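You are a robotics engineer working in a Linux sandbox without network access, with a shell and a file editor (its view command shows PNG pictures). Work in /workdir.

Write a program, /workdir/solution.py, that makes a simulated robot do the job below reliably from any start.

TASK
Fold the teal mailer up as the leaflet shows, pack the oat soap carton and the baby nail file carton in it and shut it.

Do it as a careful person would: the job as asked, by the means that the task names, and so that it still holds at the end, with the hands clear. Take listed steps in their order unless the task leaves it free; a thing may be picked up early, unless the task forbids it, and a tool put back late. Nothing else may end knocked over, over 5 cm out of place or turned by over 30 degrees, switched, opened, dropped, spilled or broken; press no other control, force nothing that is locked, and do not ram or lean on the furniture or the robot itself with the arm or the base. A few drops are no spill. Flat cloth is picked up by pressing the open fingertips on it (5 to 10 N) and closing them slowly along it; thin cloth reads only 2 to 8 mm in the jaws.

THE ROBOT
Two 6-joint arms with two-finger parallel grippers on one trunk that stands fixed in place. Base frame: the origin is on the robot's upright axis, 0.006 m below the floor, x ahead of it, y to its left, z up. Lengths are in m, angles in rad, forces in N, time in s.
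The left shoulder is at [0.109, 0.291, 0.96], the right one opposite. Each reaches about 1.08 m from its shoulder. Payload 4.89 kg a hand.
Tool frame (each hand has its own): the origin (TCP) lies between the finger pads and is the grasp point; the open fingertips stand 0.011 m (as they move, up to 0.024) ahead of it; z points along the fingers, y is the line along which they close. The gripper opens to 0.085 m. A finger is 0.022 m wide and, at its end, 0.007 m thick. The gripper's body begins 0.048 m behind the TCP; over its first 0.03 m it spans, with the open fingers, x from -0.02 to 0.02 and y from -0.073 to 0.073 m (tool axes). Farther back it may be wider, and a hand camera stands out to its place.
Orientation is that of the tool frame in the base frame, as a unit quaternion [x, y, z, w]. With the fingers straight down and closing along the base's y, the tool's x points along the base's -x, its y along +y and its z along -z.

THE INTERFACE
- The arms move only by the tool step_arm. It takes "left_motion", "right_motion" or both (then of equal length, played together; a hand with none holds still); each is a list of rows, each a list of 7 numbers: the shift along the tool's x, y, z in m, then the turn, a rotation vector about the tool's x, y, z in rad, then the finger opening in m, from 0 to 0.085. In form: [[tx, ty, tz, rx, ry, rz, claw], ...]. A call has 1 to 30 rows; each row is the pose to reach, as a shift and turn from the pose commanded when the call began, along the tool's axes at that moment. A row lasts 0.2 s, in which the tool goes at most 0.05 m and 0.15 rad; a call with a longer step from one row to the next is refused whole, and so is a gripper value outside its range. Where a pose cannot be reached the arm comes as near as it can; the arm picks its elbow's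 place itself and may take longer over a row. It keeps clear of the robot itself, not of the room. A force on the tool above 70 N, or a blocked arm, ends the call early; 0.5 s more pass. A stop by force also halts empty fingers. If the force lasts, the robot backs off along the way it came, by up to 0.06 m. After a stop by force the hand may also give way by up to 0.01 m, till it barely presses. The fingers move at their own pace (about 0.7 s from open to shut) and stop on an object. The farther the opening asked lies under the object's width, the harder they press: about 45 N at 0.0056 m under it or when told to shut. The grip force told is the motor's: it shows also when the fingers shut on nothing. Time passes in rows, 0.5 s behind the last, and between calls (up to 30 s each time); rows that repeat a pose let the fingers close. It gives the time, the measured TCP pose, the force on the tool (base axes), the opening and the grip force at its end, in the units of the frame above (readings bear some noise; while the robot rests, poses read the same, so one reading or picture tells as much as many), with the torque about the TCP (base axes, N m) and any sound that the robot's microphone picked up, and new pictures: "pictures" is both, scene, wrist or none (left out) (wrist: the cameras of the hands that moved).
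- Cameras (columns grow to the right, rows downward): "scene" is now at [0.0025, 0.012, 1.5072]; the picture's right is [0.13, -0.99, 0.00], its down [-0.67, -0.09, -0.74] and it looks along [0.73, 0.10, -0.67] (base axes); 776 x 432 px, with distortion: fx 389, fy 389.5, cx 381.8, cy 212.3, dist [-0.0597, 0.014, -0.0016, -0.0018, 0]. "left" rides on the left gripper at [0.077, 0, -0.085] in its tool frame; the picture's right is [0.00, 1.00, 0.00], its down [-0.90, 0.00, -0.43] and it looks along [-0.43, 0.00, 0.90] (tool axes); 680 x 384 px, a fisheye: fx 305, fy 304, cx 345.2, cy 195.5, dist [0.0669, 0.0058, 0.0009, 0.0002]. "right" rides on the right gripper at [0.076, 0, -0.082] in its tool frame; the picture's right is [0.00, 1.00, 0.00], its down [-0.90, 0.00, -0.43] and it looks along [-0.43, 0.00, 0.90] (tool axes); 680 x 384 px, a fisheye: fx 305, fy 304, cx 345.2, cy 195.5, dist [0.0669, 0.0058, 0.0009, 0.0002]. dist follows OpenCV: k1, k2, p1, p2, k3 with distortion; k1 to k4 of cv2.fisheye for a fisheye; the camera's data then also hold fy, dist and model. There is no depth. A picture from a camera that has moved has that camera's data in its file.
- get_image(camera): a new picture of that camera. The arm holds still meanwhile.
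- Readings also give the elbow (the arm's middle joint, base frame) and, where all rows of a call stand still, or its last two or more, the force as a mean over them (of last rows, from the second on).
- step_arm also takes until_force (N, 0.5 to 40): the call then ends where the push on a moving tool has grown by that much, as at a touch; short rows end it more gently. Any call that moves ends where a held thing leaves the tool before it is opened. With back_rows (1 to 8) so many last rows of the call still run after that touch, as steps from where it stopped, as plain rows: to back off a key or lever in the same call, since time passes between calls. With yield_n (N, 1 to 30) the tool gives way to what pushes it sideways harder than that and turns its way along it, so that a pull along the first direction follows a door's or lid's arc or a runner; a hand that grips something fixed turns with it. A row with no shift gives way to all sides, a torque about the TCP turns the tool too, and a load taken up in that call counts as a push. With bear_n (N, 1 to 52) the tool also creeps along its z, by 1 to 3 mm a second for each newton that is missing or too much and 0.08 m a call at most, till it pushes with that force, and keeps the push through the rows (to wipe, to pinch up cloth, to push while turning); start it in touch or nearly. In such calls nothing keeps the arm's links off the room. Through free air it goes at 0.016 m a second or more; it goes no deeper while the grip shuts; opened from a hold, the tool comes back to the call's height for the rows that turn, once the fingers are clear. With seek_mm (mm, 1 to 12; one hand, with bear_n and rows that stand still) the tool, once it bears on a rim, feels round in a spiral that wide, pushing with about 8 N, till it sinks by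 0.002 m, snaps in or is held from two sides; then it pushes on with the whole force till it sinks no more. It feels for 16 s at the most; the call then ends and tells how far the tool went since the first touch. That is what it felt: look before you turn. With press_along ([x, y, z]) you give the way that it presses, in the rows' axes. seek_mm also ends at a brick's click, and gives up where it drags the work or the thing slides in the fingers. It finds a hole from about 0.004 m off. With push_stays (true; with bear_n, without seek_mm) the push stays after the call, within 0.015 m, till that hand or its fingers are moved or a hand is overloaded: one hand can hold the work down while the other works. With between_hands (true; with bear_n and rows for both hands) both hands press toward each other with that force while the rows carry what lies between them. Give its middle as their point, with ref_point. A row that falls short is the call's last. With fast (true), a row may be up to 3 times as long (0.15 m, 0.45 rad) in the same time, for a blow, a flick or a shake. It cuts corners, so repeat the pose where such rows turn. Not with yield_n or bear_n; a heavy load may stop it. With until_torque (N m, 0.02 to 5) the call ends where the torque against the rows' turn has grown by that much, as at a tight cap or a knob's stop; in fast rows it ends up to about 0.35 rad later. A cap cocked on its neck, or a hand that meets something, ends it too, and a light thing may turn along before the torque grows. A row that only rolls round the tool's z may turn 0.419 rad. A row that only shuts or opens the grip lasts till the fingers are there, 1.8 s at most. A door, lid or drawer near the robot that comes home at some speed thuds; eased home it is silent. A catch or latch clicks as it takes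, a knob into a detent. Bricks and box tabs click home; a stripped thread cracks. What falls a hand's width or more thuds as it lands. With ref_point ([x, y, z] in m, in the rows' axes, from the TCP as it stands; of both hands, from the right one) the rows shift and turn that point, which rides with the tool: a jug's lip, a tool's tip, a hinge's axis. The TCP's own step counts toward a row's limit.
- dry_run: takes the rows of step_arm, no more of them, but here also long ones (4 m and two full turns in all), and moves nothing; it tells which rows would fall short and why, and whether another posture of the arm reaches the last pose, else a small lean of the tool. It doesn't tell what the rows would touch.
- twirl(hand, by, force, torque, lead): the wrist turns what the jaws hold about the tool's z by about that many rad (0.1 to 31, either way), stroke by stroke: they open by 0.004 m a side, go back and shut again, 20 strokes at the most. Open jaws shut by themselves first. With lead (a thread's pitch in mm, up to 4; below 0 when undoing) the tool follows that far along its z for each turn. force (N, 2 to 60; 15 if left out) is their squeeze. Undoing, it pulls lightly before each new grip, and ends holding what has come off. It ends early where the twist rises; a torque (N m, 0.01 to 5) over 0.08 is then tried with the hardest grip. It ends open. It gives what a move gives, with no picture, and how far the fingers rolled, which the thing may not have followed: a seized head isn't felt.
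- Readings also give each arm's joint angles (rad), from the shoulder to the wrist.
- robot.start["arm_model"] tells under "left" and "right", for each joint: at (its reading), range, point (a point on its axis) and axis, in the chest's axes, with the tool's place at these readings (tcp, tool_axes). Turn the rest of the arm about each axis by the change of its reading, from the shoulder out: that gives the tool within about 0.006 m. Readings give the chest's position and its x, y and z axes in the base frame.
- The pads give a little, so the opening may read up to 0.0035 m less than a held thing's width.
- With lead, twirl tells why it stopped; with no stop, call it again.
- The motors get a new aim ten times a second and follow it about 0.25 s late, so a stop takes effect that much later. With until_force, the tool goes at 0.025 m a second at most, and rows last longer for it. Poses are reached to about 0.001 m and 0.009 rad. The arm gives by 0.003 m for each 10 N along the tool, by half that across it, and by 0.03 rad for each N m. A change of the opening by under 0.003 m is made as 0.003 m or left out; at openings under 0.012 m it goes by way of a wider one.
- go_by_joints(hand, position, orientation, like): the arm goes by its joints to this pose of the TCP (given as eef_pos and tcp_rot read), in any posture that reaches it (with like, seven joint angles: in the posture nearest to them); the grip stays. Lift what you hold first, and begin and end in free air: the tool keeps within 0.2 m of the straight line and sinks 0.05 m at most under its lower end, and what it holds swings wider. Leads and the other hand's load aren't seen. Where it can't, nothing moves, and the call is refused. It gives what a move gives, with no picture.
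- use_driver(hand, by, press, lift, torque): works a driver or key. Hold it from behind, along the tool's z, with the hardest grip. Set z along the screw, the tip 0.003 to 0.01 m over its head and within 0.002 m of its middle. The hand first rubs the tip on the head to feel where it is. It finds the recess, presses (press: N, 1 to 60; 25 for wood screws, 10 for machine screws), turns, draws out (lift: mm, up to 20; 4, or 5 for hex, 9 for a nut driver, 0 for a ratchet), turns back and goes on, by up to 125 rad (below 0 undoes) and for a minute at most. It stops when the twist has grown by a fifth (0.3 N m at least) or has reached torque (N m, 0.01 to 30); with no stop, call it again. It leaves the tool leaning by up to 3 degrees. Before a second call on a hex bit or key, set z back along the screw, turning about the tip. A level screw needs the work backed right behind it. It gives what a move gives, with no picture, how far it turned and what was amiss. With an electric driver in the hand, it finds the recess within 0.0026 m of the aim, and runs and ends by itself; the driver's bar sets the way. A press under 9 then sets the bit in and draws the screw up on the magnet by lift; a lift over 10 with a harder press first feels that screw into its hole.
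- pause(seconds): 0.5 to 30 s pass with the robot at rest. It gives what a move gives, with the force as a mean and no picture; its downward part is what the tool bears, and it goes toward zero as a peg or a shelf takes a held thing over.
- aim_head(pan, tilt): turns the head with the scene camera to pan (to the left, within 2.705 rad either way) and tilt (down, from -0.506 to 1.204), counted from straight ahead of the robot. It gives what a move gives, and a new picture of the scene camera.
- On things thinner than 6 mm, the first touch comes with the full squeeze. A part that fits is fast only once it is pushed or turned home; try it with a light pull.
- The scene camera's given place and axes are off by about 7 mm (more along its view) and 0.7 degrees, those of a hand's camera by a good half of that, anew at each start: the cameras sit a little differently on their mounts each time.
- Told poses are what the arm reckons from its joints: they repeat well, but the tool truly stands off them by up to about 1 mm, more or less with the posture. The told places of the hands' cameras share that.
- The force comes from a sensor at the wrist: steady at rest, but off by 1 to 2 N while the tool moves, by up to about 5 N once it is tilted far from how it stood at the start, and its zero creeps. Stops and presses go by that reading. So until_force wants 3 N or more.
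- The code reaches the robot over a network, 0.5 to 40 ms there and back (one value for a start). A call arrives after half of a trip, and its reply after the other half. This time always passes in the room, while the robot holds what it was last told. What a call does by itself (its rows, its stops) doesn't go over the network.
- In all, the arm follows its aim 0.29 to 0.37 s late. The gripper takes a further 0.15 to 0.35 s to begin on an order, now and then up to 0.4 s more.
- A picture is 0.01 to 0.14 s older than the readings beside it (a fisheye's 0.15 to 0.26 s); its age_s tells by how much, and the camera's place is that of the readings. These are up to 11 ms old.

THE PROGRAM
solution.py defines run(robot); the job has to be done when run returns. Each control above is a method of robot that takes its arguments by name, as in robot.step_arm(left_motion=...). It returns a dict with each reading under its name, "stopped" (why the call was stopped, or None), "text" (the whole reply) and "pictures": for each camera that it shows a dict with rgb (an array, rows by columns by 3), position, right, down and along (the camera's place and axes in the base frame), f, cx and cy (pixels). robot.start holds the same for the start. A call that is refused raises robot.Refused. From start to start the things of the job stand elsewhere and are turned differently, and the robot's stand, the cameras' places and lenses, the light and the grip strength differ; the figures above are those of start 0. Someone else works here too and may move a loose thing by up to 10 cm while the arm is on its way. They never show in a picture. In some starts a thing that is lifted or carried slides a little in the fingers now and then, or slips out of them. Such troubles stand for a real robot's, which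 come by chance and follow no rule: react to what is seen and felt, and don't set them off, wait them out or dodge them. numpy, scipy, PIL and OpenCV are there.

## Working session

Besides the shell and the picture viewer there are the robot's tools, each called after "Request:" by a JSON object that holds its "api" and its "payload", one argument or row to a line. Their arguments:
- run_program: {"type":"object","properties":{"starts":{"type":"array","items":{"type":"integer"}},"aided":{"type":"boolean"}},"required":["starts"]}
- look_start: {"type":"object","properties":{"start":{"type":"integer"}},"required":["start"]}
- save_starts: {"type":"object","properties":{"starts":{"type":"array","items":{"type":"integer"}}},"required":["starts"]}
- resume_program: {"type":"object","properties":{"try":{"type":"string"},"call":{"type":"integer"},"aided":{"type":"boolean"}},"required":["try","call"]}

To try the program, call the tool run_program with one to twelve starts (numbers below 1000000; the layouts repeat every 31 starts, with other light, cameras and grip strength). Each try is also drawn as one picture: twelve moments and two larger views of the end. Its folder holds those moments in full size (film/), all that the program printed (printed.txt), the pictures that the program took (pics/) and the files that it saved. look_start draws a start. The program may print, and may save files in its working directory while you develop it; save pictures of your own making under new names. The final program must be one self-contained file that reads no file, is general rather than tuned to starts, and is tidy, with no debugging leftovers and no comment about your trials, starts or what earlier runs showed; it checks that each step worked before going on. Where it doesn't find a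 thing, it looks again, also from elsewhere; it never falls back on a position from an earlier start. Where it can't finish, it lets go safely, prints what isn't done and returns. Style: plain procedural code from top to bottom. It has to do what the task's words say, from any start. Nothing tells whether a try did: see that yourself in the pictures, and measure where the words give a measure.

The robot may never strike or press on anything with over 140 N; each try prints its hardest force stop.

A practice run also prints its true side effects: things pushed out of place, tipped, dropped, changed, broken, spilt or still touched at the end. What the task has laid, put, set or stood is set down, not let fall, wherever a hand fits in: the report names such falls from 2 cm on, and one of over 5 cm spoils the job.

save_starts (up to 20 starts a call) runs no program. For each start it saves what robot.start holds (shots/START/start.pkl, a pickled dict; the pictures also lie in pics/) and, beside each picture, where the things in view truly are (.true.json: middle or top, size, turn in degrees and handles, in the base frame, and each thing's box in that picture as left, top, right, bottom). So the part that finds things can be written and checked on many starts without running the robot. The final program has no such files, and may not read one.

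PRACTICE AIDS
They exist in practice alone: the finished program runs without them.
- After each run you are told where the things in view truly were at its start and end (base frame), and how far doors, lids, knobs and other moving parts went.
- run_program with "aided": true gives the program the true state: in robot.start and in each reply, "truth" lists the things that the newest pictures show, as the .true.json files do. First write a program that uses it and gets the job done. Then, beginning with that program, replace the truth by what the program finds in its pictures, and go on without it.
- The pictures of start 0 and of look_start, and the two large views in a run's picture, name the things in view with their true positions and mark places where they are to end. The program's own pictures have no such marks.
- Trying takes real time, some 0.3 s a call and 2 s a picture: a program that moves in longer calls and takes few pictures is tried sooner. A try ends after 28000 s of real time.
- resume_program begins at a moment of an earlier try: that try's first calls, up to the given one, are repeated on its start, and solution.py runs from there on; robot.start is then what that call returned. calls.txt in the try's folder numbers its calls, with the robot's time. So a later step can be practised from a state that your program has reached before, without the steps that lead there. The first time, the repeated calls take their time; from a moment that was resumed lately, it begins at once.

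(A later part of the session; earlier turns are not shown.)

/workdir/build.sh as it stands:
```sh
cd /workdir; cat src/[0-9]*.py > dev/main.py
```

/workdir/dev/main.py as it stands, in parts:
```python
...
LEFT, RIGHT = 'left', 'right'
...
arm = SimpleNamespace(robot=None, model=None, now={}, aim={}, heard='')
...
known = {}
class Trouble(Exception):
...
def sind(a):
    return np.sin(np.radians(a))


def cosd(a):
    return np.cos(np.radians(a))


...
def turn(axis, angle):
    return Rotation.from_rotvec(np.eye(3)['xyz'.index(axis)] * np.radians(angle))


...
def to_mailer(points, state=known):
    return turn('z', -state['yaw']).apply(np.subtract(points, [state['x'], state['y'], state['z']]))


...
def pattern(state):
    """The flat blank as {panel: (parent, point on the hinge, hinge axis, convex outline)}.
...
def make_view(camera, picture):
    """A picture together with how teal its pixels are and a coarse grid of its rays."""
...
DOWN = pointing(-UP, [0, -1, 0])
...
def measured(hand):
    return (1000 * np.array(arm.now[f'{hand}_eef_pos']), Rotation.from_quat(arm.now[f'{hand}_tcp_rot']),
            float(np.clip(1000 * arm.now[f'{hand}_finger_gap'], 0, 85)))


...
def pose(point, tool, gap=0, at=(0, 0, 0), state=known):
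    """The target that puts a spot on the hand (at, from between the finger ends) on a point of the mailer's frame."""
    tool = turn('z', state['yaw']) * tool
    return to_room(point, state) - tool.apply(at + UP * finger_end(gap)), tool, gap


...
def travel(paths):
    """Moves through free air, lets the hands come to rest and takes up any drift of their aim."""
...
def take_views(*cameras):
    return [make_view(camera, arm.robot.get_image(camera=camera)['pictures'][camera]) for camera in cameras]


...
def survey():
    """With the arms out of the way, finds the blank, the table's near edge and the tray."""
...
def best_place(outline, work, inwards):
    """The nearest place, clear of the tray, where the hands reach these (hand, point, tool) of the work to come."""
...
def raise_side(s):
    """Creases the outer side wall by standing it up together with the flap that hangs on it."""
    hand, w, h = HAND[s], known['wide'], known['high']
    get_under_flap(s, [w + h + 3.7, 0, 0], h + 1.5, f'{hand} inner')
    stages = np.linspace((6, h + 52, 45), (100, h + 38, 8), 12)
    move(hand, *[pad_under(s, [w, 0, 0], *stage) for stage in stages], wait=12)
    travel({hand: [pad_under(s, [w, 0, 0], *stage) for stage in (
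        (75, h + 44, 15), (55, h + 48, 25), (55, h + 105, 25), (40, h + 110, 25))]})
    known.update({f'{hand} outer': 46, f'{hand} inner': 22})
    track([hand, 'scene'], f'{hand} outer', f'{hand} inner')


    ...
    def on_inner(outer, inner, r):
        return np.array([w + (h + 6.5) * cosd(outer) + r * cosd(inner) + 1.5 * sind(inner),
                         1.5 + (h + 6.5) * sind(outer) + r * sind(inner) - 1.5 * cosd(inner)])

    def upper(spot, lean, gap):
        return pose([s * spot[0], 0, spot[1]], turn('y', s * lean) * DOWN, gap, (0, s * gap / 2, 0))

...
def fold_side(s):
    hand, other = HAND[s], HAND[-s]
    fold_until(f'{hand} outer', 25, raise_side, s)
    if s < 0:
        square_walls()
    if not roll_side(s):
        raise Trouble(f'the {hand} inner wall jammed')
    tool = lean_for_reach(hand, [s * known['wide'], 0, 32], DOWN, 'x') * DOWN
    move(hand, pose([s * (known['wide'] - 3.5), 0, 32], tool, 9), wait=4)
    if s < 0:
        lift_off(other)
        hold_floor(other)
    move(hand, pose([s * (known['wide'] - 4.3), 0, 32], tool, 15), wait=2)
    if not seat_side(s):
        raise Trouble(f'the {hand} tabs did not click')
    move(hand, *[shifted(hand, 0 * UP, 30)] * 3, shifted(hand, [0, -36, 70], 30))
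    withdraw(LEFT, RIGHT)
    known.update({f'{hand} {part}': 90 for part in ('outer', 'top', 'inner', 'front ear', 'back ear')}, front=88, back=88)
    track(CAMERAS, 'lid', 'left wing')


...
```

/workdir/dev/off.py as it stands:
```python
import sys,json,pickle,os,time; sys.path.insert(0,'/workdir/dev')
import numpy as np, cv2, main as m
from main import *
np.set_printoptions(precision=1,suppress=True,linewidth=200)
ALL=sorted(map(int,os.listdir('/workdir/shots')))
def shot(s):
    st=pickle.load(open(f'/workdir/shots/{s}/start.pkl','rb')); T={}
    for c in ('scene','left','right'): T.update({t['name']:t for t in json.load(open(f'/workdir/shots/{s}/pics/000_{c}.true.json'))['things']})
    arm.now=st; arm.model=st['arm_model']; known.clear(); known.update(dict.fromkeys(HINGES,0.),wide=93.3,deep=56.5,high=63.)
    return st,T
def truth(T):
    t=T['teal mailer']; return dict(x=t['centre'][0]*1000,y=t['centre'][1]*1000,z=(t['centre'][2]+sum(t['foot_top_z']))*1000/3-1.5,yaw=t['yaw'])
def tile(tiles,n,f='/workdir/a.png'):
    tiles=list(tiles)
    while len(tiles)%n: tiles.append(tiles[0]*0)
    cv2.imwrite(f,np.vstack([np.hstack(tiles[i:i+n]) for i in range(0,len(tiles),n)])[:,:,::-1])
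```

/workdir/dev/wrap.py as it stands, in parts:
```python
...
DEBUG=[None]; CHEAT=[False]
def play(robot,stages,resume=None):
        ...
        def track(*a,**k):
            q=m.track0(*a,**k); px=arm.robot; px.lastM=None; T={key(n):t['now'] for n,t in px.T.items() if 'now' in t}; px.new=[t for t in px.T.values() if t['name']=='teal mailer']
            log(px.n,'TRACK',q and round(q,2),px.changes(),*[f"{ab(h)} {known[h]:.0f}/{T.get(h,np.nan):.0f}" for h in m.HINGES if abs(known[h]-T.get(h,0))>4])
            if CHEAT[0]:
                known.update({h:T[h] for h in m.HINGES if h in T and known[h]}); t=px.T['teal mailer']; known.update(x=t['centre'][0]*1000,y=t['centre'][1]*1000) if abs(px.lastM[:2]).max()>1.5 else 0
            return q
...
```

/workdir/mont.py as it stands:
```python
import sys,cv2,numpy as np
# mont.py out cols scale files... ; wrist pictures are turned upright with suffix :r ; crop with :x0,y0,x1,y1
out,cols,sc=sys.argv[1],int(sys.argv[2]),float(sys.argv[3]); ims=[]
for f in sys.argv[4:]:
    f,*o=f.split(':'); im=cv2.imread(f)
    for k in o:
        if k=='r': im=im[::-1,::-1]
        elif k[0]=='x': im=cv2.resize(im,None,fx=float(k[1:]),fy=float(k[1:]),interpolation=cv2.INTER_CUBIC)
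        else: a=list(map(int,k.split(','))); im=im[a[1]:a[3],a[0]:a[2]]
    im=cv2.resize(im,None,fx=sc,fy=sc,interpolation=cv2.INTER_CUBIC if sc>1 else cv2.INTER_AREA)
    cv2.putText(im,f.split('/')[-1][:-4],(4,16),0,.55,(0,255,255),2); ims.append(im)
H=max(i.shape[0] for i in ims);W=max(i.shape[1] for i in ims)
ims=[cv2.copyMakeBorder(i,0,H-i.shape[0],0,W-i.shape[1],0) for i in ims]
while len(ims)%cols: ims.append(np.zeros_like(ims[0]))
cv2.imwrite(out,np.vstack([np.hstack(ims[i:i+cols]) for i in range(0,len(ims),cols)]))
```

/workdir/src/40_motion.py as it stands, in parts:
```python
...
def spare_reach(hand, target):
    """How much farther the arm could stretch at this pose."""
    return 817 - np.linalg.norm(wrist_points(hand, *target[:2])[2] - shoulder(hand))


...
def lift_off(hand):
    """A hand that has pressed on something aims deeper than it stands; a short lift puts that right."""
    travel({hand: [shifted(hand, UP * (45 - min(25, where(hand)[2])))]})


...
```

```bash
cd /workdir; D=$(ls -d runs/*|tail -1); grep -vE "hold_down|withdraw|get_under|lift_off" $D/log.txt | cut -c1-200
```

```text
== sides @105 t=198 real=0
117 TRACK 0.98 M[0.2 -0.2 -1.2 0.1 0. ]
120 raise_side:832 l[-55.9 0.2 105.1] F[-0.8 0.4 1. ] g44.4 li=36 lt=10 lo=82 lfe=86 lbe=85 lw=33
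121 raise_side:833 l[-207. -0.7 120.6] F[0.1 1.4 -0.1] g44.4 li=20 lt=1 lfe=83 lbe=82
123 TRACK 0.97 M[0.7 -0.1 -1.2 0.1 0. ] lo 41/82
126 square_walls:848 r[95.4 0. 75.7] F[0.2 1.1 -0.4] g84.0 lo=41
127 square_walls:850 r[95.5 0.7 65. ] F[-0.9 0.2 1. ] g84.3 STOP 
128 square_walls:853 r[95. -0.1 63.8] F[-0. 0.9 5.3] g77.7 front=72 back=67
129 square_walls:853 r[94.7 -0.2 62.9] F[0.2 1.1 6.3] g72.4 front=76 back=71
130 square_walls:853 r[94.6 -0.5 60.7] F[0.1 0.9 5.8] g64.8 front=82 back=76
131 square_walls:853 r[94.5 -0.6 58.9] F[-0.6 0.4 5.9] g59.5 front=86 back=80
132 square_walls:853 r[94.3 -0.4 57.1] F[-1. 1. 5.3] g54.9 front=88 back=83
133 square_walls:853 r[94.5 -0.6 54.6] F[-0.2 0.7 4.7] g49.7 back=88
134 square_walls:853 r[95.1 -0.3 50.7] F[-0.4 0.8 5.9] g42.0 
135 square_walls:853 r[95. -0.4 49.7] F[0.2 -0.2 7.7] g37.1 
136 square_walls:853 r[94.9 0.1 47.6] F[-0.7 1.2 6.6] g29.7 lid=-29
137 roll_side:873 l[-206. 0.7 41.7] F[-3.1 3.2 2.1] g60.9 li=42 lt=11 lo=10 back=90 front=90
138 roll_side:875 l[-94.6 0.4 90.5] F[-3.1 2. 0.4] g60.9 li=12 lt=-2 lo=73 lbe=88 lfe=88
139 roll_side:878 l[-80.9 0.2 80.1] F[-5.6 2.4 2.5] g60.9 li=-10 lt=-9 lo=84
140 roll_side:878 l[-78.1 0.5 75.7] F[-5.3 1.1 10. ] g60.5 lt=-6 lw=38
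141 roll_side:878 l[-78.7 0.7 70.3] F[-9. -2.4 20.4] g60.5 li=-21 lo=90 lw=33
FAILED sides Trouble('the left inner wall jammed')
```

```bash
cd /workdir; grep -n "def roll_side" -A26 src/60_fold.py | tail -12; ls runs/042_start30/film runs/042_start30/pics/*.png; tail -12 runs/042_start30/calls.txt;  python3 mont.py a.png 2 0.9 $(ls runs/042_start30/film/*.png | sed -n '11,12p') $(ls runs/042_start30/pics/*left.png | tail -2)
```

```text
169-    travel({hand: [upper(on_inner(24, 52, r), 54, 60) for r in (100, 48)]})
170-    idle = force(hand)[2]
171-    move(hand, *[upper(on_inner(a, a + 28, 48), 54, 60) for a in range(32, 89, 8)], step=15)
172-    for stage in ((135, 46, 7), (150, 44, 13), (165, 42, 20), (180, 40, 21), (190, 39, 22), (200, 39, 23),
173-                  (210, 38, 25), (220, 38, 27), (230, 38, 29), (240, 38, 30), (250, 38, 30)):
174-        move(hand, fork(*stage), step=5, wait=1)
175-        if force(hand)[2] - idle > 14:
176-            return False
177-    return True
178-
179-
180-def seat_side(s):
runs/042_start30/pics/132_right.png
runs/042_start30/pics/144_left.png
runs/042_start30/pics/145_scene.png
runs/042_start30/pics/151_left.png
runs/042_start30/pics/152_scene.png
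runs/042_start30/pics/173_scene.png
runs/042_start30/pics/174_left.png
runs/042_start30/pics/175_right.png

runs/042_start30/film:
00_198s.png
01_208s.png
02_208s.png
03_214s.png
04_225s.png
05_225s.png
06_225s.png
07_237s.png
08_251s.png
09_263s.png
10_263s.png
11_263s.png
133 242.2 s step_arm
134 244.6 s step_arm
135 250.8 s step_arm
136 252.6 s step_arm
137 254.8 s step_arm
138 258.6 s step_arm
139 260.2 s step_arm
140 261.4 s step_arm
141 262.6 s step_arm
142 262.6 s get_image
143 262.7 s get_image
144 262.7 s get_image
```

View /workdir/a.png

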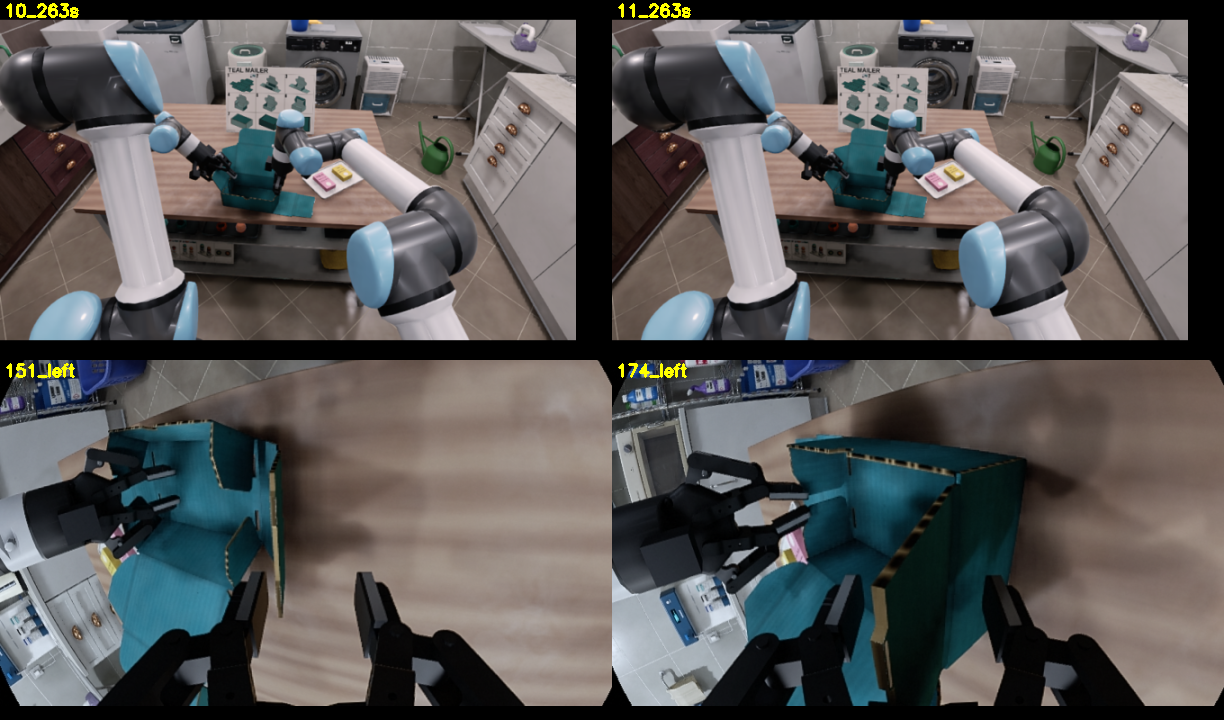

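```bash
cd /workdir; cat > solution.py <<'E'
import sys; sys.path.insert(0,'/workdir/dev')
from wrap import *
from main import *
CHEAT[0]=True
def t():
    arm.aim={h:(*measured(h)[:2],g) for h,g in ((LEFT,44),(RIGHT,30))}; DEBUG[0]='wrist'; take_views(LEFT)
    for r in (100,85,70,48):
        travel({LEFT:[pose([-(156.8+r*cosd(52)),0,29.8+r*sind(52)],turn('y',-54)*DOWN,60,(0,-30,0))]})
def run(robot):
    play(robot,[('t',t)],('040_start30',105))
E
```

```text
(no output)
```

Request:
{"api": "resume_program", "payload": {
  "try": "042_start30",
  "call": 136,
  "aided": true
}}

```text
start 30: the program ran to its end; ended at 259 s after 5 calls; force stops 0; side effects: gift box right front ear is still touched; gift box right back ear is still touched; picture: runs/043_start30/film.png
truly, at the start (base frame, m): teal mailer middle [0.729, 0.426, 0.733], turned -107.0 degrees; oat soap carton middle [0.897, 0.058, 0.746], turned 140.0 degrees; teal mailer inside top [0.733, 0.425, 0.735], turned -107.0 degrees; baby nail file carton middle [0.827, 0.117, 0.744], turned 140.0 degrees; teal mailer right front ear middle [0.612, 0.343, 0.733], turned to -0.0 degrees (shut 90.0, open 0.0); teal mailer front wall middle [0.645, 0.453, 0.733], turned to -0.0 degrees (shut 90.0, open 0.0); teal mailer right outer wall middle [0.692, 0.307, 0.733], turned to 0.0 degrees (shut 90.0, open 0.0); teal mailer right wall top middle [0.681, 0.274, 0.733], turned to -0.0 degrees (shut 90.0, open 0.0); teal mailer right inner wall middle [0.671, 0.241, 0.733], turned to -0.0 degrees (shut 90.0, open 0.0); teal mailer left front ear middle [0.68, 0.562, 0.733], turned to -0.0 degrees (shut 90.0, open 0.0); gift tray middle [0.862, 0.087, 0.736], turned 140.0 degrees
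truly, at the end (base frame, m): teal mailer middle [0.67, 0.352, 0.733], turned -84.0 degrees; oat soap carton middle [0.897, 0.058, 0.746], turned 140.0 degrees; teal mailer inside top [0.674, 0.352, 0.735], turned -84.0 degrees; baby nail file carton middle [0.827, 0.117, 0.744], turned 140.0 degrees; teal mailer left inner wall middle [0.652, 0.529, 0.786], turned to 18.4 degrees (shut 90.0, open 0.0); teal mailer right back ear middle [0.711, 0.262, 0.763], turned to 82.2 degrees (shut 90.0, open 0.0); teal mailer right front ear middle [0.648, 0.255, 0.763], turned to 80.7 degrees (shut 90.0, open 0.0); teal mailer left wall top middle [0.654, 0.504, 0.762], turned to 0.7 degrees (shut 90.0, open 0.0); teal mailer right outer wall middle [0.682, 0.227, 0.733], turned to 0.1 degrees (shut 90.0, open 0.0); teal mailer right wall top middle [0.686, 0.193, 0.733], turned to 0.0 degrees (shut 90.0, open 0.0); teal mailer right lid wing middle [0.764, 0.256, 0.844], turned to 0.0 degrees (shut 90.0, open 0.0); teal mailer left outer wall middle [0.657, 0.473, 0.747], turned to 26.1 degrees (shut 90.0, open 0.0); teal mailer back wall middle [0.726, 0.358, 0.765], turned to 89.7 degrees (shut 90.0, open 0.0); teal mailer front wall middle [0.613, 0.346, 0.764], turned to 90.0 degrees (shut 90.0, open 0.0); teal mailer right inner wall middle [0.689, 0.159, 0.733], turned to 0.0 degrees (shut 90.0, open 0.0); teal mailer left back ear middle [0.692, 0.448, 0.763], turned to 82.6 degrees (shut 90.0, open 0.0)
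truly, parts that move: teal mailer right front ear turns from 90 (shut) to 0 (open) degrees: -0 at the start, -0 to 81.4 on the way, 80.7 at the end; teal mailer front wall turns from 90 (shut) to 0 (open) degrees: -0 at the start, -0 to 90 on the way, 90 at the end; teal mailer right outer wall turns from 90 (shut) to 0 (open) degrees: 0 at the start, 0 to 0.1 on the way, 0.1 at the end; teal mailer right wall top turns from 90 (shut) to 0 (open) degrees: -0 at the start, -0 to -0 on the way, 0 at the end; teal mailer right inner wall turns from 90 (shut) to 0 (open) degrees: -0 at the start, -0 to -0 on the way, 0 at the end; teal mailer left front ear turns from 90 (shut) to 0 (open) degrees: -0 at the start, -0 to 86 on the way, 83.1 at the end; teal mailer right back ear turns from 90 (shut) to 0 (open) degrees: 81.2 at the start, 81 to 82.8 on the way, 82.2 at the end; teal mailer back wall turns from 90 (shut) to 0 (open) degrees: 62.8 at the start, 62.5 to 89.7 on the way, 89.7 at the end
```

```bash
cd /workdir; D=$(ls -d runs/*|tail -1); cat $D/log.txt | cut -c1-200; python3 mont.py a.png 3 0.6 $(ls $D/pics/*left.png | tail -5)
```

```text
== t @105 t=253 real=0
106 see M[1. 0.6 -1.2 0.2 0. ] rbe=82 rfe=80 li=19 back=89 front=90 lid=-29 lw=33 lo=26
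107 t:8 l[-234.8 -0.9 85.7] F[-0.1 2.1 0.2] g60.5 
108 t:8 l[-226.6 -0.3 72.9] F[-0.3 2.3 -0.1] g60.5 lbe=82
109 t:8 l[-217.8 -0.7 61.4] F[-0.4 2.2 0.1] g60.5 lfe=83
110 t:8 l[-203.7 -0. 43. ] F[-0.3 2.1 -0.1] g60.5 
== END @110 t=259 real=16
```

View /workdir/a.png

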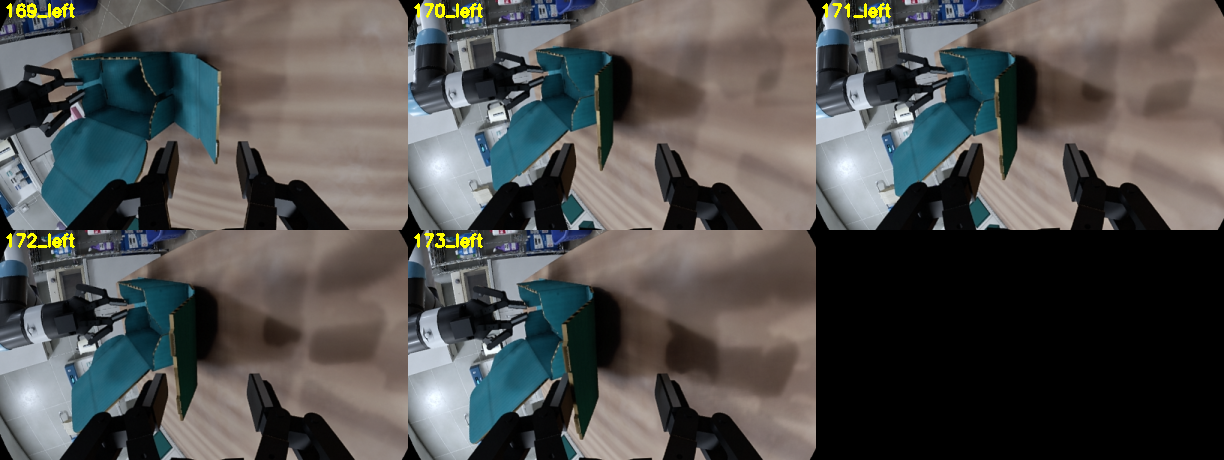

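```bash
cd /workdir && python3 - <<'E'
p='src/60_fold.py'; s=open(p).read()
s=s.replace("(100, h + 38, 8)","(92, h + 40, 10)")
s=s.replace("""    travel({hand: [upper(on_inner(24, 52, r), 54, 60) for r in (100, 48)]})
""","""    travel({hand: [upper(on_inner(8, a, r), 46, 14) for a, r in ((45, 115), (20, 85), (24, 48))]})
""")
s=s.replace("upper(on_inner(a, a + 28, 48), 54, 60) for a in range(32, 89, 8)","upper(on_inner(a, a + 28, 48), 54, min(60, 1.5 * a)) for a in range(16, 89, 8)")
s=s.replace("f'{hand} outer': 46, f'{hand} inner': 22","f'{hand} outer': 36, f'{hand} inner': 20").replace("f'{hand} outer', 25","f'{hand} outer', 18")
open(p,'w').write(s)
E
sh build.sh; cat > solution.py <<'E'
import sys; sys.path.insert(0,'/workdir/dev')
from wrap import *
from main import *
CHEAT[0]=True
def run(robot):
    play(robot,[('sides',fold_sides)],('040_start30',105))
E
python3 - <<'E'
p='/workdir/dev/wrap.py'; s=open(p).read()
s=s.replace("q=m.track0(*a,**k); px=arm.robot;","px=arm.robot; px.T={n:t for n,t in px.T.items() if 'now' not in t}; q=m.track0(*a,**k);")
s=s.replace("if abs(known[h]-T.get(h,0))>4]","if abs(known[h]-T.get(h,known[h]))>4]")
open(p,'w').write(s)
E
```

```text
(no output)
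```

Request:
{"api": "resume_program", "payload": {
  "try": "040_start30",
  "call": 105,
  "aided": true
}}

```text
start 30: the program ran to its end; ended at 398 s after 119 calls; force stops 0; side effects: none; picture: runs/044_start30/film.png
truly, at the start (base frame, m): teal mailer middle [0.729, 0.426, 0.733], turned -107.0 degrees; oat soap carton middle [0.897, 0.058, 0.746], turned 140.0 degrees; teal mailer inside top [0.733, 0.425, 0.735], turned -107.0 degrees; baby nail file carton middle [0.827, 0.117, 0.744], turned 140.0 degrees; teal mailer right front ear middle [0.612, 0.343, 0.733], turned to -0.0 degrees (shut 90.0, open 0.0); teal mailer front wall middle [0.645, 0.453, 0.733], turned to -0.0 degrees (shut 90.0, open 0.0); teal mailer right outer wall middle [0.692, 0.307, 0.733], turned to 0.0 degrees (shut 90.0, open 0.0); teal mailer right wall top middle [0.681, 0.274, 0.733], turned to -0.0 degrees (shut 90.0, open 0.0); teal mailer right inner wall middle [0.671, 0.241, 0.733], turned to -0.0 degrees (shut 90.0, open 0.0); teal mailer left front ear middle [0.68, 0.562, 0.733], turned to -0.0 degrees (shut 90.0, open 0.0); gift tray middle [0.862, 0.087, 0.736], turned 140.0 degrees
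truly, at the end (base frame, m): teal mailer middle [0.671, 0.353, 0.733], turned -84.0 degrees; oat soap carton middle [0.897, 0.058, 0.746], turned 140.0 degrees; teal mailer inside top [0.675, 0.353, 0.735], turned -84.0 degrees; baby nail file carton middle [0.827, 0.117, 0.744], turned 140.0 degrees; teal mailer right wall top middle [0.68, 0.263, 0.797], turned to 80.6 degrees (shut 90.0, open 0.0); teal mailer left wall top middle [0.662, 0.443, 0.796], turned to 85.1 degrees (shut 90.0, open 0.0); teal mailer left lid wing middle [0.74, 0.463, 0.848], turned to 28.4 degrees (shut 90.0, open 0.0); teal mailer left outer wall middle [0.661, 0.446, 0.765], turned to 89.6 degrees (shut 90.0, open 0.0); teal mailer right outer wall middle [0.68, 0.26, 0.765], turned to 89.6 degrees (shut 90.0, open 0.0); teal mailer right lid wing middle [0.769, 0.257, 0.842], turned to 0.0 degrees (shut 90.0, open 0.0); teal mailer right inner wall middle [0.679, 0.267, 0.766], turned to 98.6 degrees (shut 90.0, open 0.0); teal mailer left inner wall middle [0.662, 0.439, 0.766], turned to 94.2 degrees (shut 90.0, open 0.0); teal mailer front wall middle [0.614, 0.347, 0.764], turned to 88.7 degrees (shut 90.0, open 0.0); teal mailer lid middle [0.759, 0.362, 0.842], turned to -32.5 degrees (shut 90.0, open 0.0); teal mailer back wall middle [0.728, 0.359, 0.765], turned to 88.6 degrees (shut 90.0, open 0.0); teal mailer tuck flap middle [0.805, 0.366, 0.91], turned to 0.0 degrees (shut 90.0, open 0.0)
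truly, parts that move: teal mailer right front ear turns from 90 (shut) to 0 (open) degrees: -0 at the start, -0 to 90.1 on the way, 89.5 at the end; teal mailer front wall turns from 90 (shut) to 0 (open) degrees: -0 at the start, -0 to 91.4 on the way, 88.7 at the end; teal mailer right outer wall turns from 90 (shut) to 0 (open) degrees: 0 at the start, 0 to 90.5 on the way, 89.6 at the end; teal mailer right wall top turns from 90 (shut) to 0 (open) degrees: -0 at the start, -0.3 to 81.8 on the way, 80.6 at the end; teal mailer right inner wall turns from 90 (shut) to 0 (open) degrees: -0 at the start, -0 to 138.5 on the way, 98.6 at the end; teal mailer left front ear turns from 90 (shut) to 0 (open) degrees: -0 at the start, -0 to 90.3 on the way, 89.5 at the end; teal mailer right back ear turns from 90 (shut) to 0 (open) degrees: 81.2 at the start, 79.6 to 90.1 on the way, 89.5 at the end; teal mailer back wall turns from 90 (shut) to 0 (open) degrees: 62.8 at the start, 62.8 to 90.9 on the way, 88.6 at the end
```

```bash
cd /workdir; D=$(ls -d runs/*|tail -1); grep -vE "hold_down|withdraw|get_under|lift_off|square" $D/log.txt | cut -c1-200
```

```text
== sides @105 t=198 real=0
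117 TRACK 0.98 M[0.2 -0.2 -1.2 0.1 0. ]
120 raise_side:832 l[-70. 0.3 108.9] F[-1. 0. 1.2] g44.4 li=37 lt=11 lo=72 lw=33
121 raise_side:833 l[-206.8 -0.3 120.9] F[-0.1 1.7 -0. ] g44.4 li=19 lt=1
123 TRACK 0.98 M[-0.3 -0.1 -1.2 0.1 0. ]
137 roll_side:873 l[-211.3 0.4 23.9] F[-0.1 2.1 -0.2] g14.3 lo=20 back=90 front=90
138 roll_side:875 l[-93.7 -0. 91.1] F[-2. 2.6 0.4] g59.8 M[-0.3 -0.1 3.8 0.1 3. ] lt=9 li=34 rbe=85 rfe=84 lo=80 lbe=89 lfe=89 ro=3 lw=27
139 roll_side:878 l[-78.9 -0.2 80.6] F[-1.1 1.7 0.6] g59.8 M[-0.3 -0.1 0.8 0.1 1. ] lo=90 ro=1
140 roll_side:878 l[-76.7 -0.1 72.6] F[-0.8 3.2 1.9] g59.8 M[-0.3 -0.1 -1.2 0.1 0. ] lt=14 li=42 rbe=82 rfe=81
141 roll_side:878 l[-74.8 0.1 64. ] F[0.3 2.3 2.5] g59.8 li=55
142 roll_side:878 l[-74.6 -0.3 57.6] F[-0.8 1. 1.7] g53.2 li=72
143 roll_side:878 l[-75.2 0.5 54.6] F[0.4 2.2 1.9] g48.3 li=83
144 roll_side:878 l[-76.3 -0. 50.2] F[-0.1 0.8 1.8] g44.4 li=95
145 roll_side:878 l[-77.6 0.3 46.6] F[0.1 1.5 2.3] g39.5 lt=11 li=106 lo=88
146 roll_side:878 l[-79.6 0.1 42.8] F[0.4 1.1 1.9] g34.7 li=117
147 roll_side:878 l[-82.1 0.6 39.8] F[0.6 0.7 2.6] g28.7 li=128
148 roll_side:878 l[-82.4 0.4 38.6] F[6. 0.9 5.7] g25.2 lt=3 li=140
149 roll_side:878 l[-85.4 0.7 36.9] F[5.7 0. 6. ] g19.9 M[-1.3 0. -1.2 0.1 0. ] lt=13 lo=90
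150 fold_side:907 l[-88.7 0.3 35.1] F[5.6 0.1 7.8] g14.0 lt=36 li=132
155 fold_side:911 l[-88.5 0.2 34. ] F[1.9 0.2 -0.1] g15.0 lt=42 back=84 front=84
156 seat_side:889 l[-90.2 33.1 30.3] F[0.6 -8.6 1.4] g10.5 lt=54
157 seat_side:890 l[-90.8 36.3 18.3] F[-1.7 0.5 9.5] g9.1 li=120 lt=60
158 seat_side:893 l[-90.6 36.1 17.7] F[-1.5 0.7 18.2] g9.1 
159 seat_side:893 l[-90.9 36. 15.7] F[-0.8 0.6 22.6] g9.5 li=102 lt=78
160 seat_side:893 l[-90.8 36. 14.8] F[-0.3 0.9 30.3] g9.5 heard: click, click li=99 lt=81
161 seat_side:894 l[-90.7 35.7 14.1] F[0.1 -1.7 35.3] g9.5 li=94 lt=87 back=87 front=88
162 seat_side:895 l[-90.8 35.9 20.2] F[-2.5 -0.4 -2.4] g9.5 
163 fold_side:914 l[-89.9 0.7 94. ] F[0.2 -0.1 0.2] g30.4 
170 TRACK 0.9 M[-0.1 -1.1 -1.2 0.4 0. ] lt 90/85 li 90/94
175 TRACK 0.98 M[0.2 -1.1 -1.2 0.4 0. ]
187 TRACK 0.97 M[-0.7 -1. -1.2 0.4 0. ]
190 raise_side:832 r[69.6 -1. 109.1] F[0.6 1.2 0.8] g44.4 ri=34 rt=10 ro=74 rfe=87
191 raise_side:833 r[206.8 -0.4 121.3] F[0.6 0.5 -1.2] g44.4 ri=17 rt=1
192 see rfe=81
193 TRACK 0.94 M[0.1 -0.8 -1.2 0.4 0. ]
194 roll_side:873 r[211.6 -0.6 24. ] F[0.5 1.2 -1. ] g14.3 ro=36
195 roll_side:875 r[94. 0.1 90.9] F[2.3 0.8 -1. ] g60.9 ri=26 rt=6 ro=86 rbe=89 rfe=89
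196 roll_side:878 r[79.5 -0.2 80.7] F[2.1 1.5 0.3] g60.9 ri=32 rt=10 ro=90
197 roll_side:878 r[76.6 0.1 72.8] F[1.3 1.5 1. ] g60.9 rt=14 ri=41
198 roll_side:878 r[74.5 -0.4 63.6] F[2. 0. 0.9] g58.1 ri=56
199 roll_side:878 r[74.9 0.2 58.4] F[0. 1.1 1.1] g53.2 ri=71
200 roll_side:878 r[75.3 -0.5 54.5] F[0.4 0.9 0.3] g48.3 ri=84
201 roll_side:878 r[76. 0.1 50.1] F[-0.7 2.4 1.8] g44.4 ri=95
202 roll_side:878 r[77.9 -0.5 46.5] F[-0.7 1.8 1.4] g39.5 ri=105 ro=87
203 roll_side:878 r[80.1 0.6 42.6] F[-0.1 1.7 0.5] g34.7 ri=116
204 roll_side:878 r[81.7 -0. 39.5] F[-0.3 1.1 1.8] g29.0 rt=9 ri=129
205 roll_side:878 r[83.1 -0.3 37.3] F[-2.3 0.5 0.8] g23.4 STOP stopped in row 2 (right hand): the held thing left the tool ri=138 ro=90
206 roll_side:878 r[83.3 -0.2 37.2] F[-3.4 -0.4 2.1] g24.1 
207 roll_side:878 r[84.5 -0.3 36.2] F[-10.9 3.6 1.1] g19.2 rt=18
208 fold_side:907 r[88.1 -0.1 34.8] F[-9.7 2.1 4.4] g12.9 rt=42 ri=128
209 fold_side:911 r[87.3 0.3 32.6] F[-6.1 1.4 -0.3] g15.0 rt=38
210 seat_side:889 r[88.9 33.4 28.7] F[-3.8 -7.7 2.2] g10.9 M[0.2 0.2 -1.2 0.4 0. ] ri=124 rt=53
211 seat_side:890 r[89.9 36.6 18.4] F[-2.4 -1.1 11.1] g9.1 ri=120 rt=60
212 seat_side:893 r[89.8 36.6 17.9] F[-1.6 -2.5 16.7] g9.1 
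213 seat_side:893 r[89.7 36.2 16.3] F[-1.5 -0.9 21.4] g9.1 ri=107 rt=73
214 seat_side:893 r[89.9 36. 15.4] F[-0.6 -1.9 25.9] g9.5 heard: click, click ri=100 rt=81
215 seat_side:894 r[89.9 36. 15.2] F[-0.1 -1.8 28.5] g9.5 
216 seat_side:895 r[90. 35.6 16.3] F[-5.2 -0.5 -1.8] g9.5 
217 fold_side:914 r[90.3 -0.4 91.6] F[-1.2 0.1 -0.1] g30.1 
224 TRACK 0.83 M[0.3 -0.8 -1.2 0.3 0. ] rt 90/81 ri 90/99
== END @224 t=398 real=393
```

```bash
cd /workdir
cat >> dev/off.py <<'E'
import glob
def load(f):
    d=pickle.load(open(f,'rb')); arm.now=d['now']; arm.model=d['model']; known.clear(); known.update(d['known'])
    return make_view(d['camera'],dict(d['pic'],rgb=cv2.imdecode(d['pic']['rgb'],1))),{t['name']:t for t in d['truth']}
E
python3 - <<'E'
from dev.off import *
F=['runs/036_start0/v024.pkl','runs/036_start0/v026.pkl','runs/036_start18/v025.pkl','runs/036_start1/v033.pkl','runs/037_start30/v035.pkl','runs/037_start30/v037.pkl']
t=[]
for f in F:
    v,T=load(f); t.append(v['rgb'][20:340,110:570])
    for n in T:
        if 'carton' in n or 'tray' in n: print(f[5:],n,np.array(T[n]['centre'])*1000-[0,0,known['z']],T[n]['size'],np.array(T[n]['foot_top_z'])*1000-known['z'])
tile(t,3)
E
```

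```text
036_start0/v024.pkl oat soap carton [978.   12.   14.2] [0.047, 0.071, 0.021] [ 4.2 25.2]
036_start0/v024.pkl baby nail file carton [887.  -30.   13.2] [0.044, 0.082, 0.019] [ 4.2 23.2]
036_start0/v024.pkl gift tray [932.   -9.    5.2] [0.229, 0.134, 0.009] [0.2 9.2]
036_start0/v026.pkl oat soap carton [978.   12.   14.2] [0.047, 0.071, 0.021] [ 4.2 25.2]
036_start0/v026.pkl baby nail file carton [887.  -30.   13.2] [0.044, 0.082, 0.019] [ 4.2 23.2]
036_start0/v026.pkl gift tray [932.   -9.    5.2] [0.229, 0.134, 0.009] [0.2 9.2]
036_start18/v025.pkl oat soap carton [804.  -39.   13.9] [0.052, 0.078, 0.02] [ 3.9 23.9]
036_start18/v025.pkl baby nail file carton [885.   13.   12.9] [0.045, 0.084, 0.019] [ 3.9 22.9]
036_start18/v025.pkl gift tray [844.  -13.    4.9] [0.221, 0.123, 0.01] [-0.1  9.9]
036_start1/v033.pkl oat soap carton [ 726.  -555.    13.6] [0.053, 0.08, 0.022] [ 2.6 24.6]
036_start1/v033.pkl baby nail file carton [ 726.  -466.    11.6] [0.042, 0.079, 0.018] [ 2.6 20.6]
036_start1/v033.pkl gift tray [ 726.  -511.     3.6] [0.203, 0.121, 0.01] [-1.4  9.6]
037_start30/v035.pkl oat soap carton [897.   58.   13.9] [0.047, 0.071, 0.021] [ 2.9 23.9]
037_start30/v035.pkl baby nail file carton [827.  117.   11.9] [0.046, 0.086, 0.017] [ 2.9 19.9]
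037_start30/v035.pkl gift tray [862.   87.    3.9] [0.209, 0.139, 0.01] [-0.1  8.9]
037_start30/v037.pkl oat soap carton [897.   58.   13.9] [0.047, 0.071, 0.021] [ 2.9 23.9]
037_start30/v037.pkl baby nail file carton [827.  117.   11.9] [0.046, 0.086, 0.017] [ 2.9 19.9]
037_start30/v037.pkl gift tray [862.   87.    3.9] [0.209, 0.139, 0.01] [-0.1  8.9]
```

View /workdir/a.png

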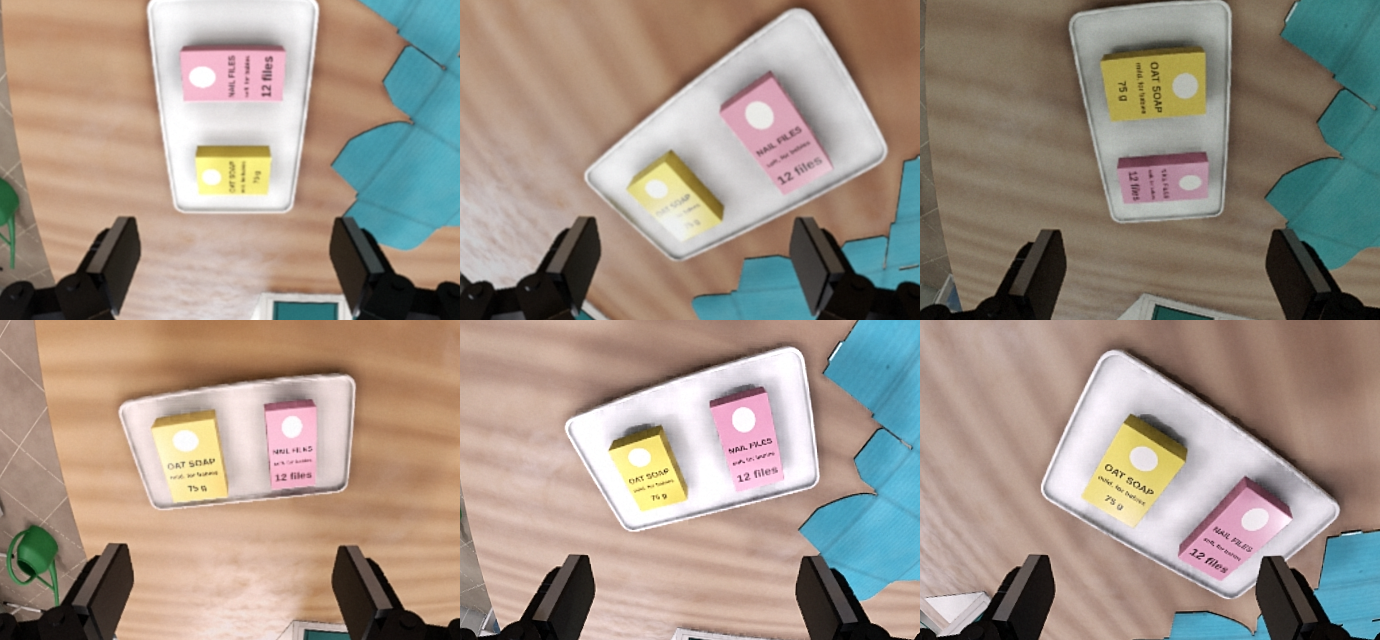

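```bash
cd /workdir; cat > t3.py <<'E'
from dev.off import *
S=pickle.load(open('dev/survey.pkl','rb'))
for s in range(31):
    st,T=shot(s); k,e,tray,_=S[s]; tr=truth(T); d=np.array([tr['x']-k['x'],tr['y']-k['y']])
    known.update(tr); known['edge']=(e[0]+d,e[1]); t=T.get('gift tray')
    known['tray']=np.float32(tray+d) if t is None else cv2.boxPoints((tuple(np.array(t['centre'][:2])*1000),(215,145),t['yaw']))
    w,dd,h=93.3,56.5,63
    outline = [[*p, 0] for panel in pattern(known).values() for p in panel[3]]+[[w + 2 * h + 30, y, 0] for y in (-25, 0, 25)]
    work = [(LEFT, [-w, 2 * dd + h + 10, 30], turn('y', -8) * DOWN), (LEFT, [-45, 18, 100], DOWN), (RIGHT, [w, 0, 100], DOWN)]
    known.update(best_place(outline,work,[dd+38]))
    o=f"{s} M({known['x']:.0f},{known['y']:.0f},{known['yaw']:.0f}) fold {min(spare_reach(a,pose(b,c)) for a,b,c in work):.0f} box "+'/'.join('%.0f'%spare_reach(hd,pose([0,0,80],DOWN)) for hd in SIDE)
    for n in T:
        if 'carton' in n:
            c=to_mailer(np.array(T[n]['centre'])*1000); yaw=(T[n]['yaw']-known['yaw']+90)%180-90
            o+=f" | {n.split()[-2]} {c[0]:.0f},{c[1]:.0f},{yaw:.0f}"
            for A,B in ((0,0),(10,10),(30,10)):
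                v=[max(spare_reach(hd,pose([*c[:2],30],turn('z',yaw)*turn('x',a)*turn('y',b)*DOWN)) for a in (-A,A) for b in (-B,B)) for hd in SIDE]
                o+=' '+'/'.join('%.0f'%x for x in v)
                if v[1]>15: break
    print(o)
E
python3 t3.py
```

```text
0 M(722,228,-87) fold 43 box 225/-11 | soap 229,244,-68 -83/-93 -19/-47 38/-52 | file 266,151,-68 -20/7 44/54
1 M(724,-12,-97) fold -1 box 125/138 | soap 539,68,7 -259/245 | file 450,57,7 -187/257
2 M(673,176,-94) fold 106 box 254/60 | soap 485,24,56 -28/306 | file 536,99,56 -118/242
3 M(715,154,-80) fold 87 box 210/47 | soap 286,88,40 -32/72 | file 363,153,40 -133/17
4 M(634,253,-85) fold 92 box 319/33 | soap 273,167,-44 49/54 | file 339,103,-44 61/138
5 M(577,295,-80) fold 90 box 379/32 | soap 292,103,38 144/115 | file 365,161,38 52/86
6 M(708,91,-92) fold 58 box 188/90 | soap 416,-32,52 -32/318 | file 471,43,52 -124/252
7 M(632,111,-88) fold 149 box 265/135 | soap 342,159,-18 -60/159 | file 432,129,-18 -103/204
8 M(622,257,-80) fold 90 box 330/36 | soap 394,179,-44 -36/58 | file 320,250,-44 -44/-29 6/33
9 M(648,180,-90) fold 136 box 280/75 | soap 413,41,72 18/271 | file 445,135,72 -72/188
10 M(733,229,-88) fold 36 box 215/-20 | soap 297,128,-2 -23/35 | file 401,124,-2 -79/73
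11 M(678,19,-96) fold 57 box 180/159 | soap 476,-9,89 -114/366 | file 478,85,89 -177/272
12 M(699,9,-96) fold 31 box 156/146 | soap 440,51,-14 -145/284 | file 345,74,-14 -95/246
13 M(680,273,-84) fold 41 box 275/-15 | soap 286,265,60 -78/-92 -32/-27 -38/30 | file 241,186,60 13/-35 59/29
14 M(666,125,-83) fold 136 box 242/102 | soap 384,53,-71 -51/198 | file 352,147,-71 -90/100
15 M(593,226,-84) fold 134 box 346/77 | soap 422,181,14 -42/123 | file 324,155,14 43/121
16 M(592,266,-76) fold 97 box 359/47 | soap 386,198,41 -27/29 | file 314,136,41 68/74
17 M(649,77,-88) fold 126 box 233/144 | soap 351,175,-62 -115/131 | file 307,257,-62 -148/43
18 M(653,238,-86) fold 90 box 296/31 | soap 287,132,-61 49/87 | file 241,216,-61 3/-9 65/40
19 M(643,180,-78) fold 123 box 283/78 | soap 352,71,-40 1/151 | file 428,9,-40 -22/222
20 M(638,35,-100) fold 90 box 222/182 | soap 335,87,4 -28/307 | file 427,93,4 -95/326
21 M(702,159,-86) fold 96 box 221/51 | soap 366,-4,52 10/226 | file 422,66,52 -80/167
22 M(733,124,-94) fold 38 box 181/51 | soap 403,15,40 -42/246 | file 471,73,40 -130/204
23 M(700,122,-87) fold 90 box 210/77 | soap 384,173,-16 -149/73 | file 473,149,-16 -193/106
24 M(624,62,-94) fold 126 box 248/174 | soap 334,66,58 1/305 | file 384,146,58 -91/239
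25 M(616,152,-84) fold 172 box 299/119 | soap 350,173,-90 -47/126 | file 351,75,-90 21/222
26 M(719,145,-82) fold 91 box 204/49 | soap 319,86,13 -55/93 | file 418,109,13 -142/82
27 M(766,118,-76) fold 55 box 146/27 | soap 256,195,4 -161/-96 -97/-50 -48/27 | file 165,187,4 -96/-101 -31/-51 21/26
28 M(710,162,-85) fold 92 box 216/44 | soap 336,152,83 -91/52 | file 348,244,83 -171/-36 -109/21
29 M(637,200,-90) fold 129 box 297/69 | soap 364,151,46 -13/148 | file 427,217,46 -104/102
30 M(666,358,-84) fold -8 box 307/-69 | soap 324,195,44 11/-41 68/17 | file 258,132,44 99/-13 157/42
```

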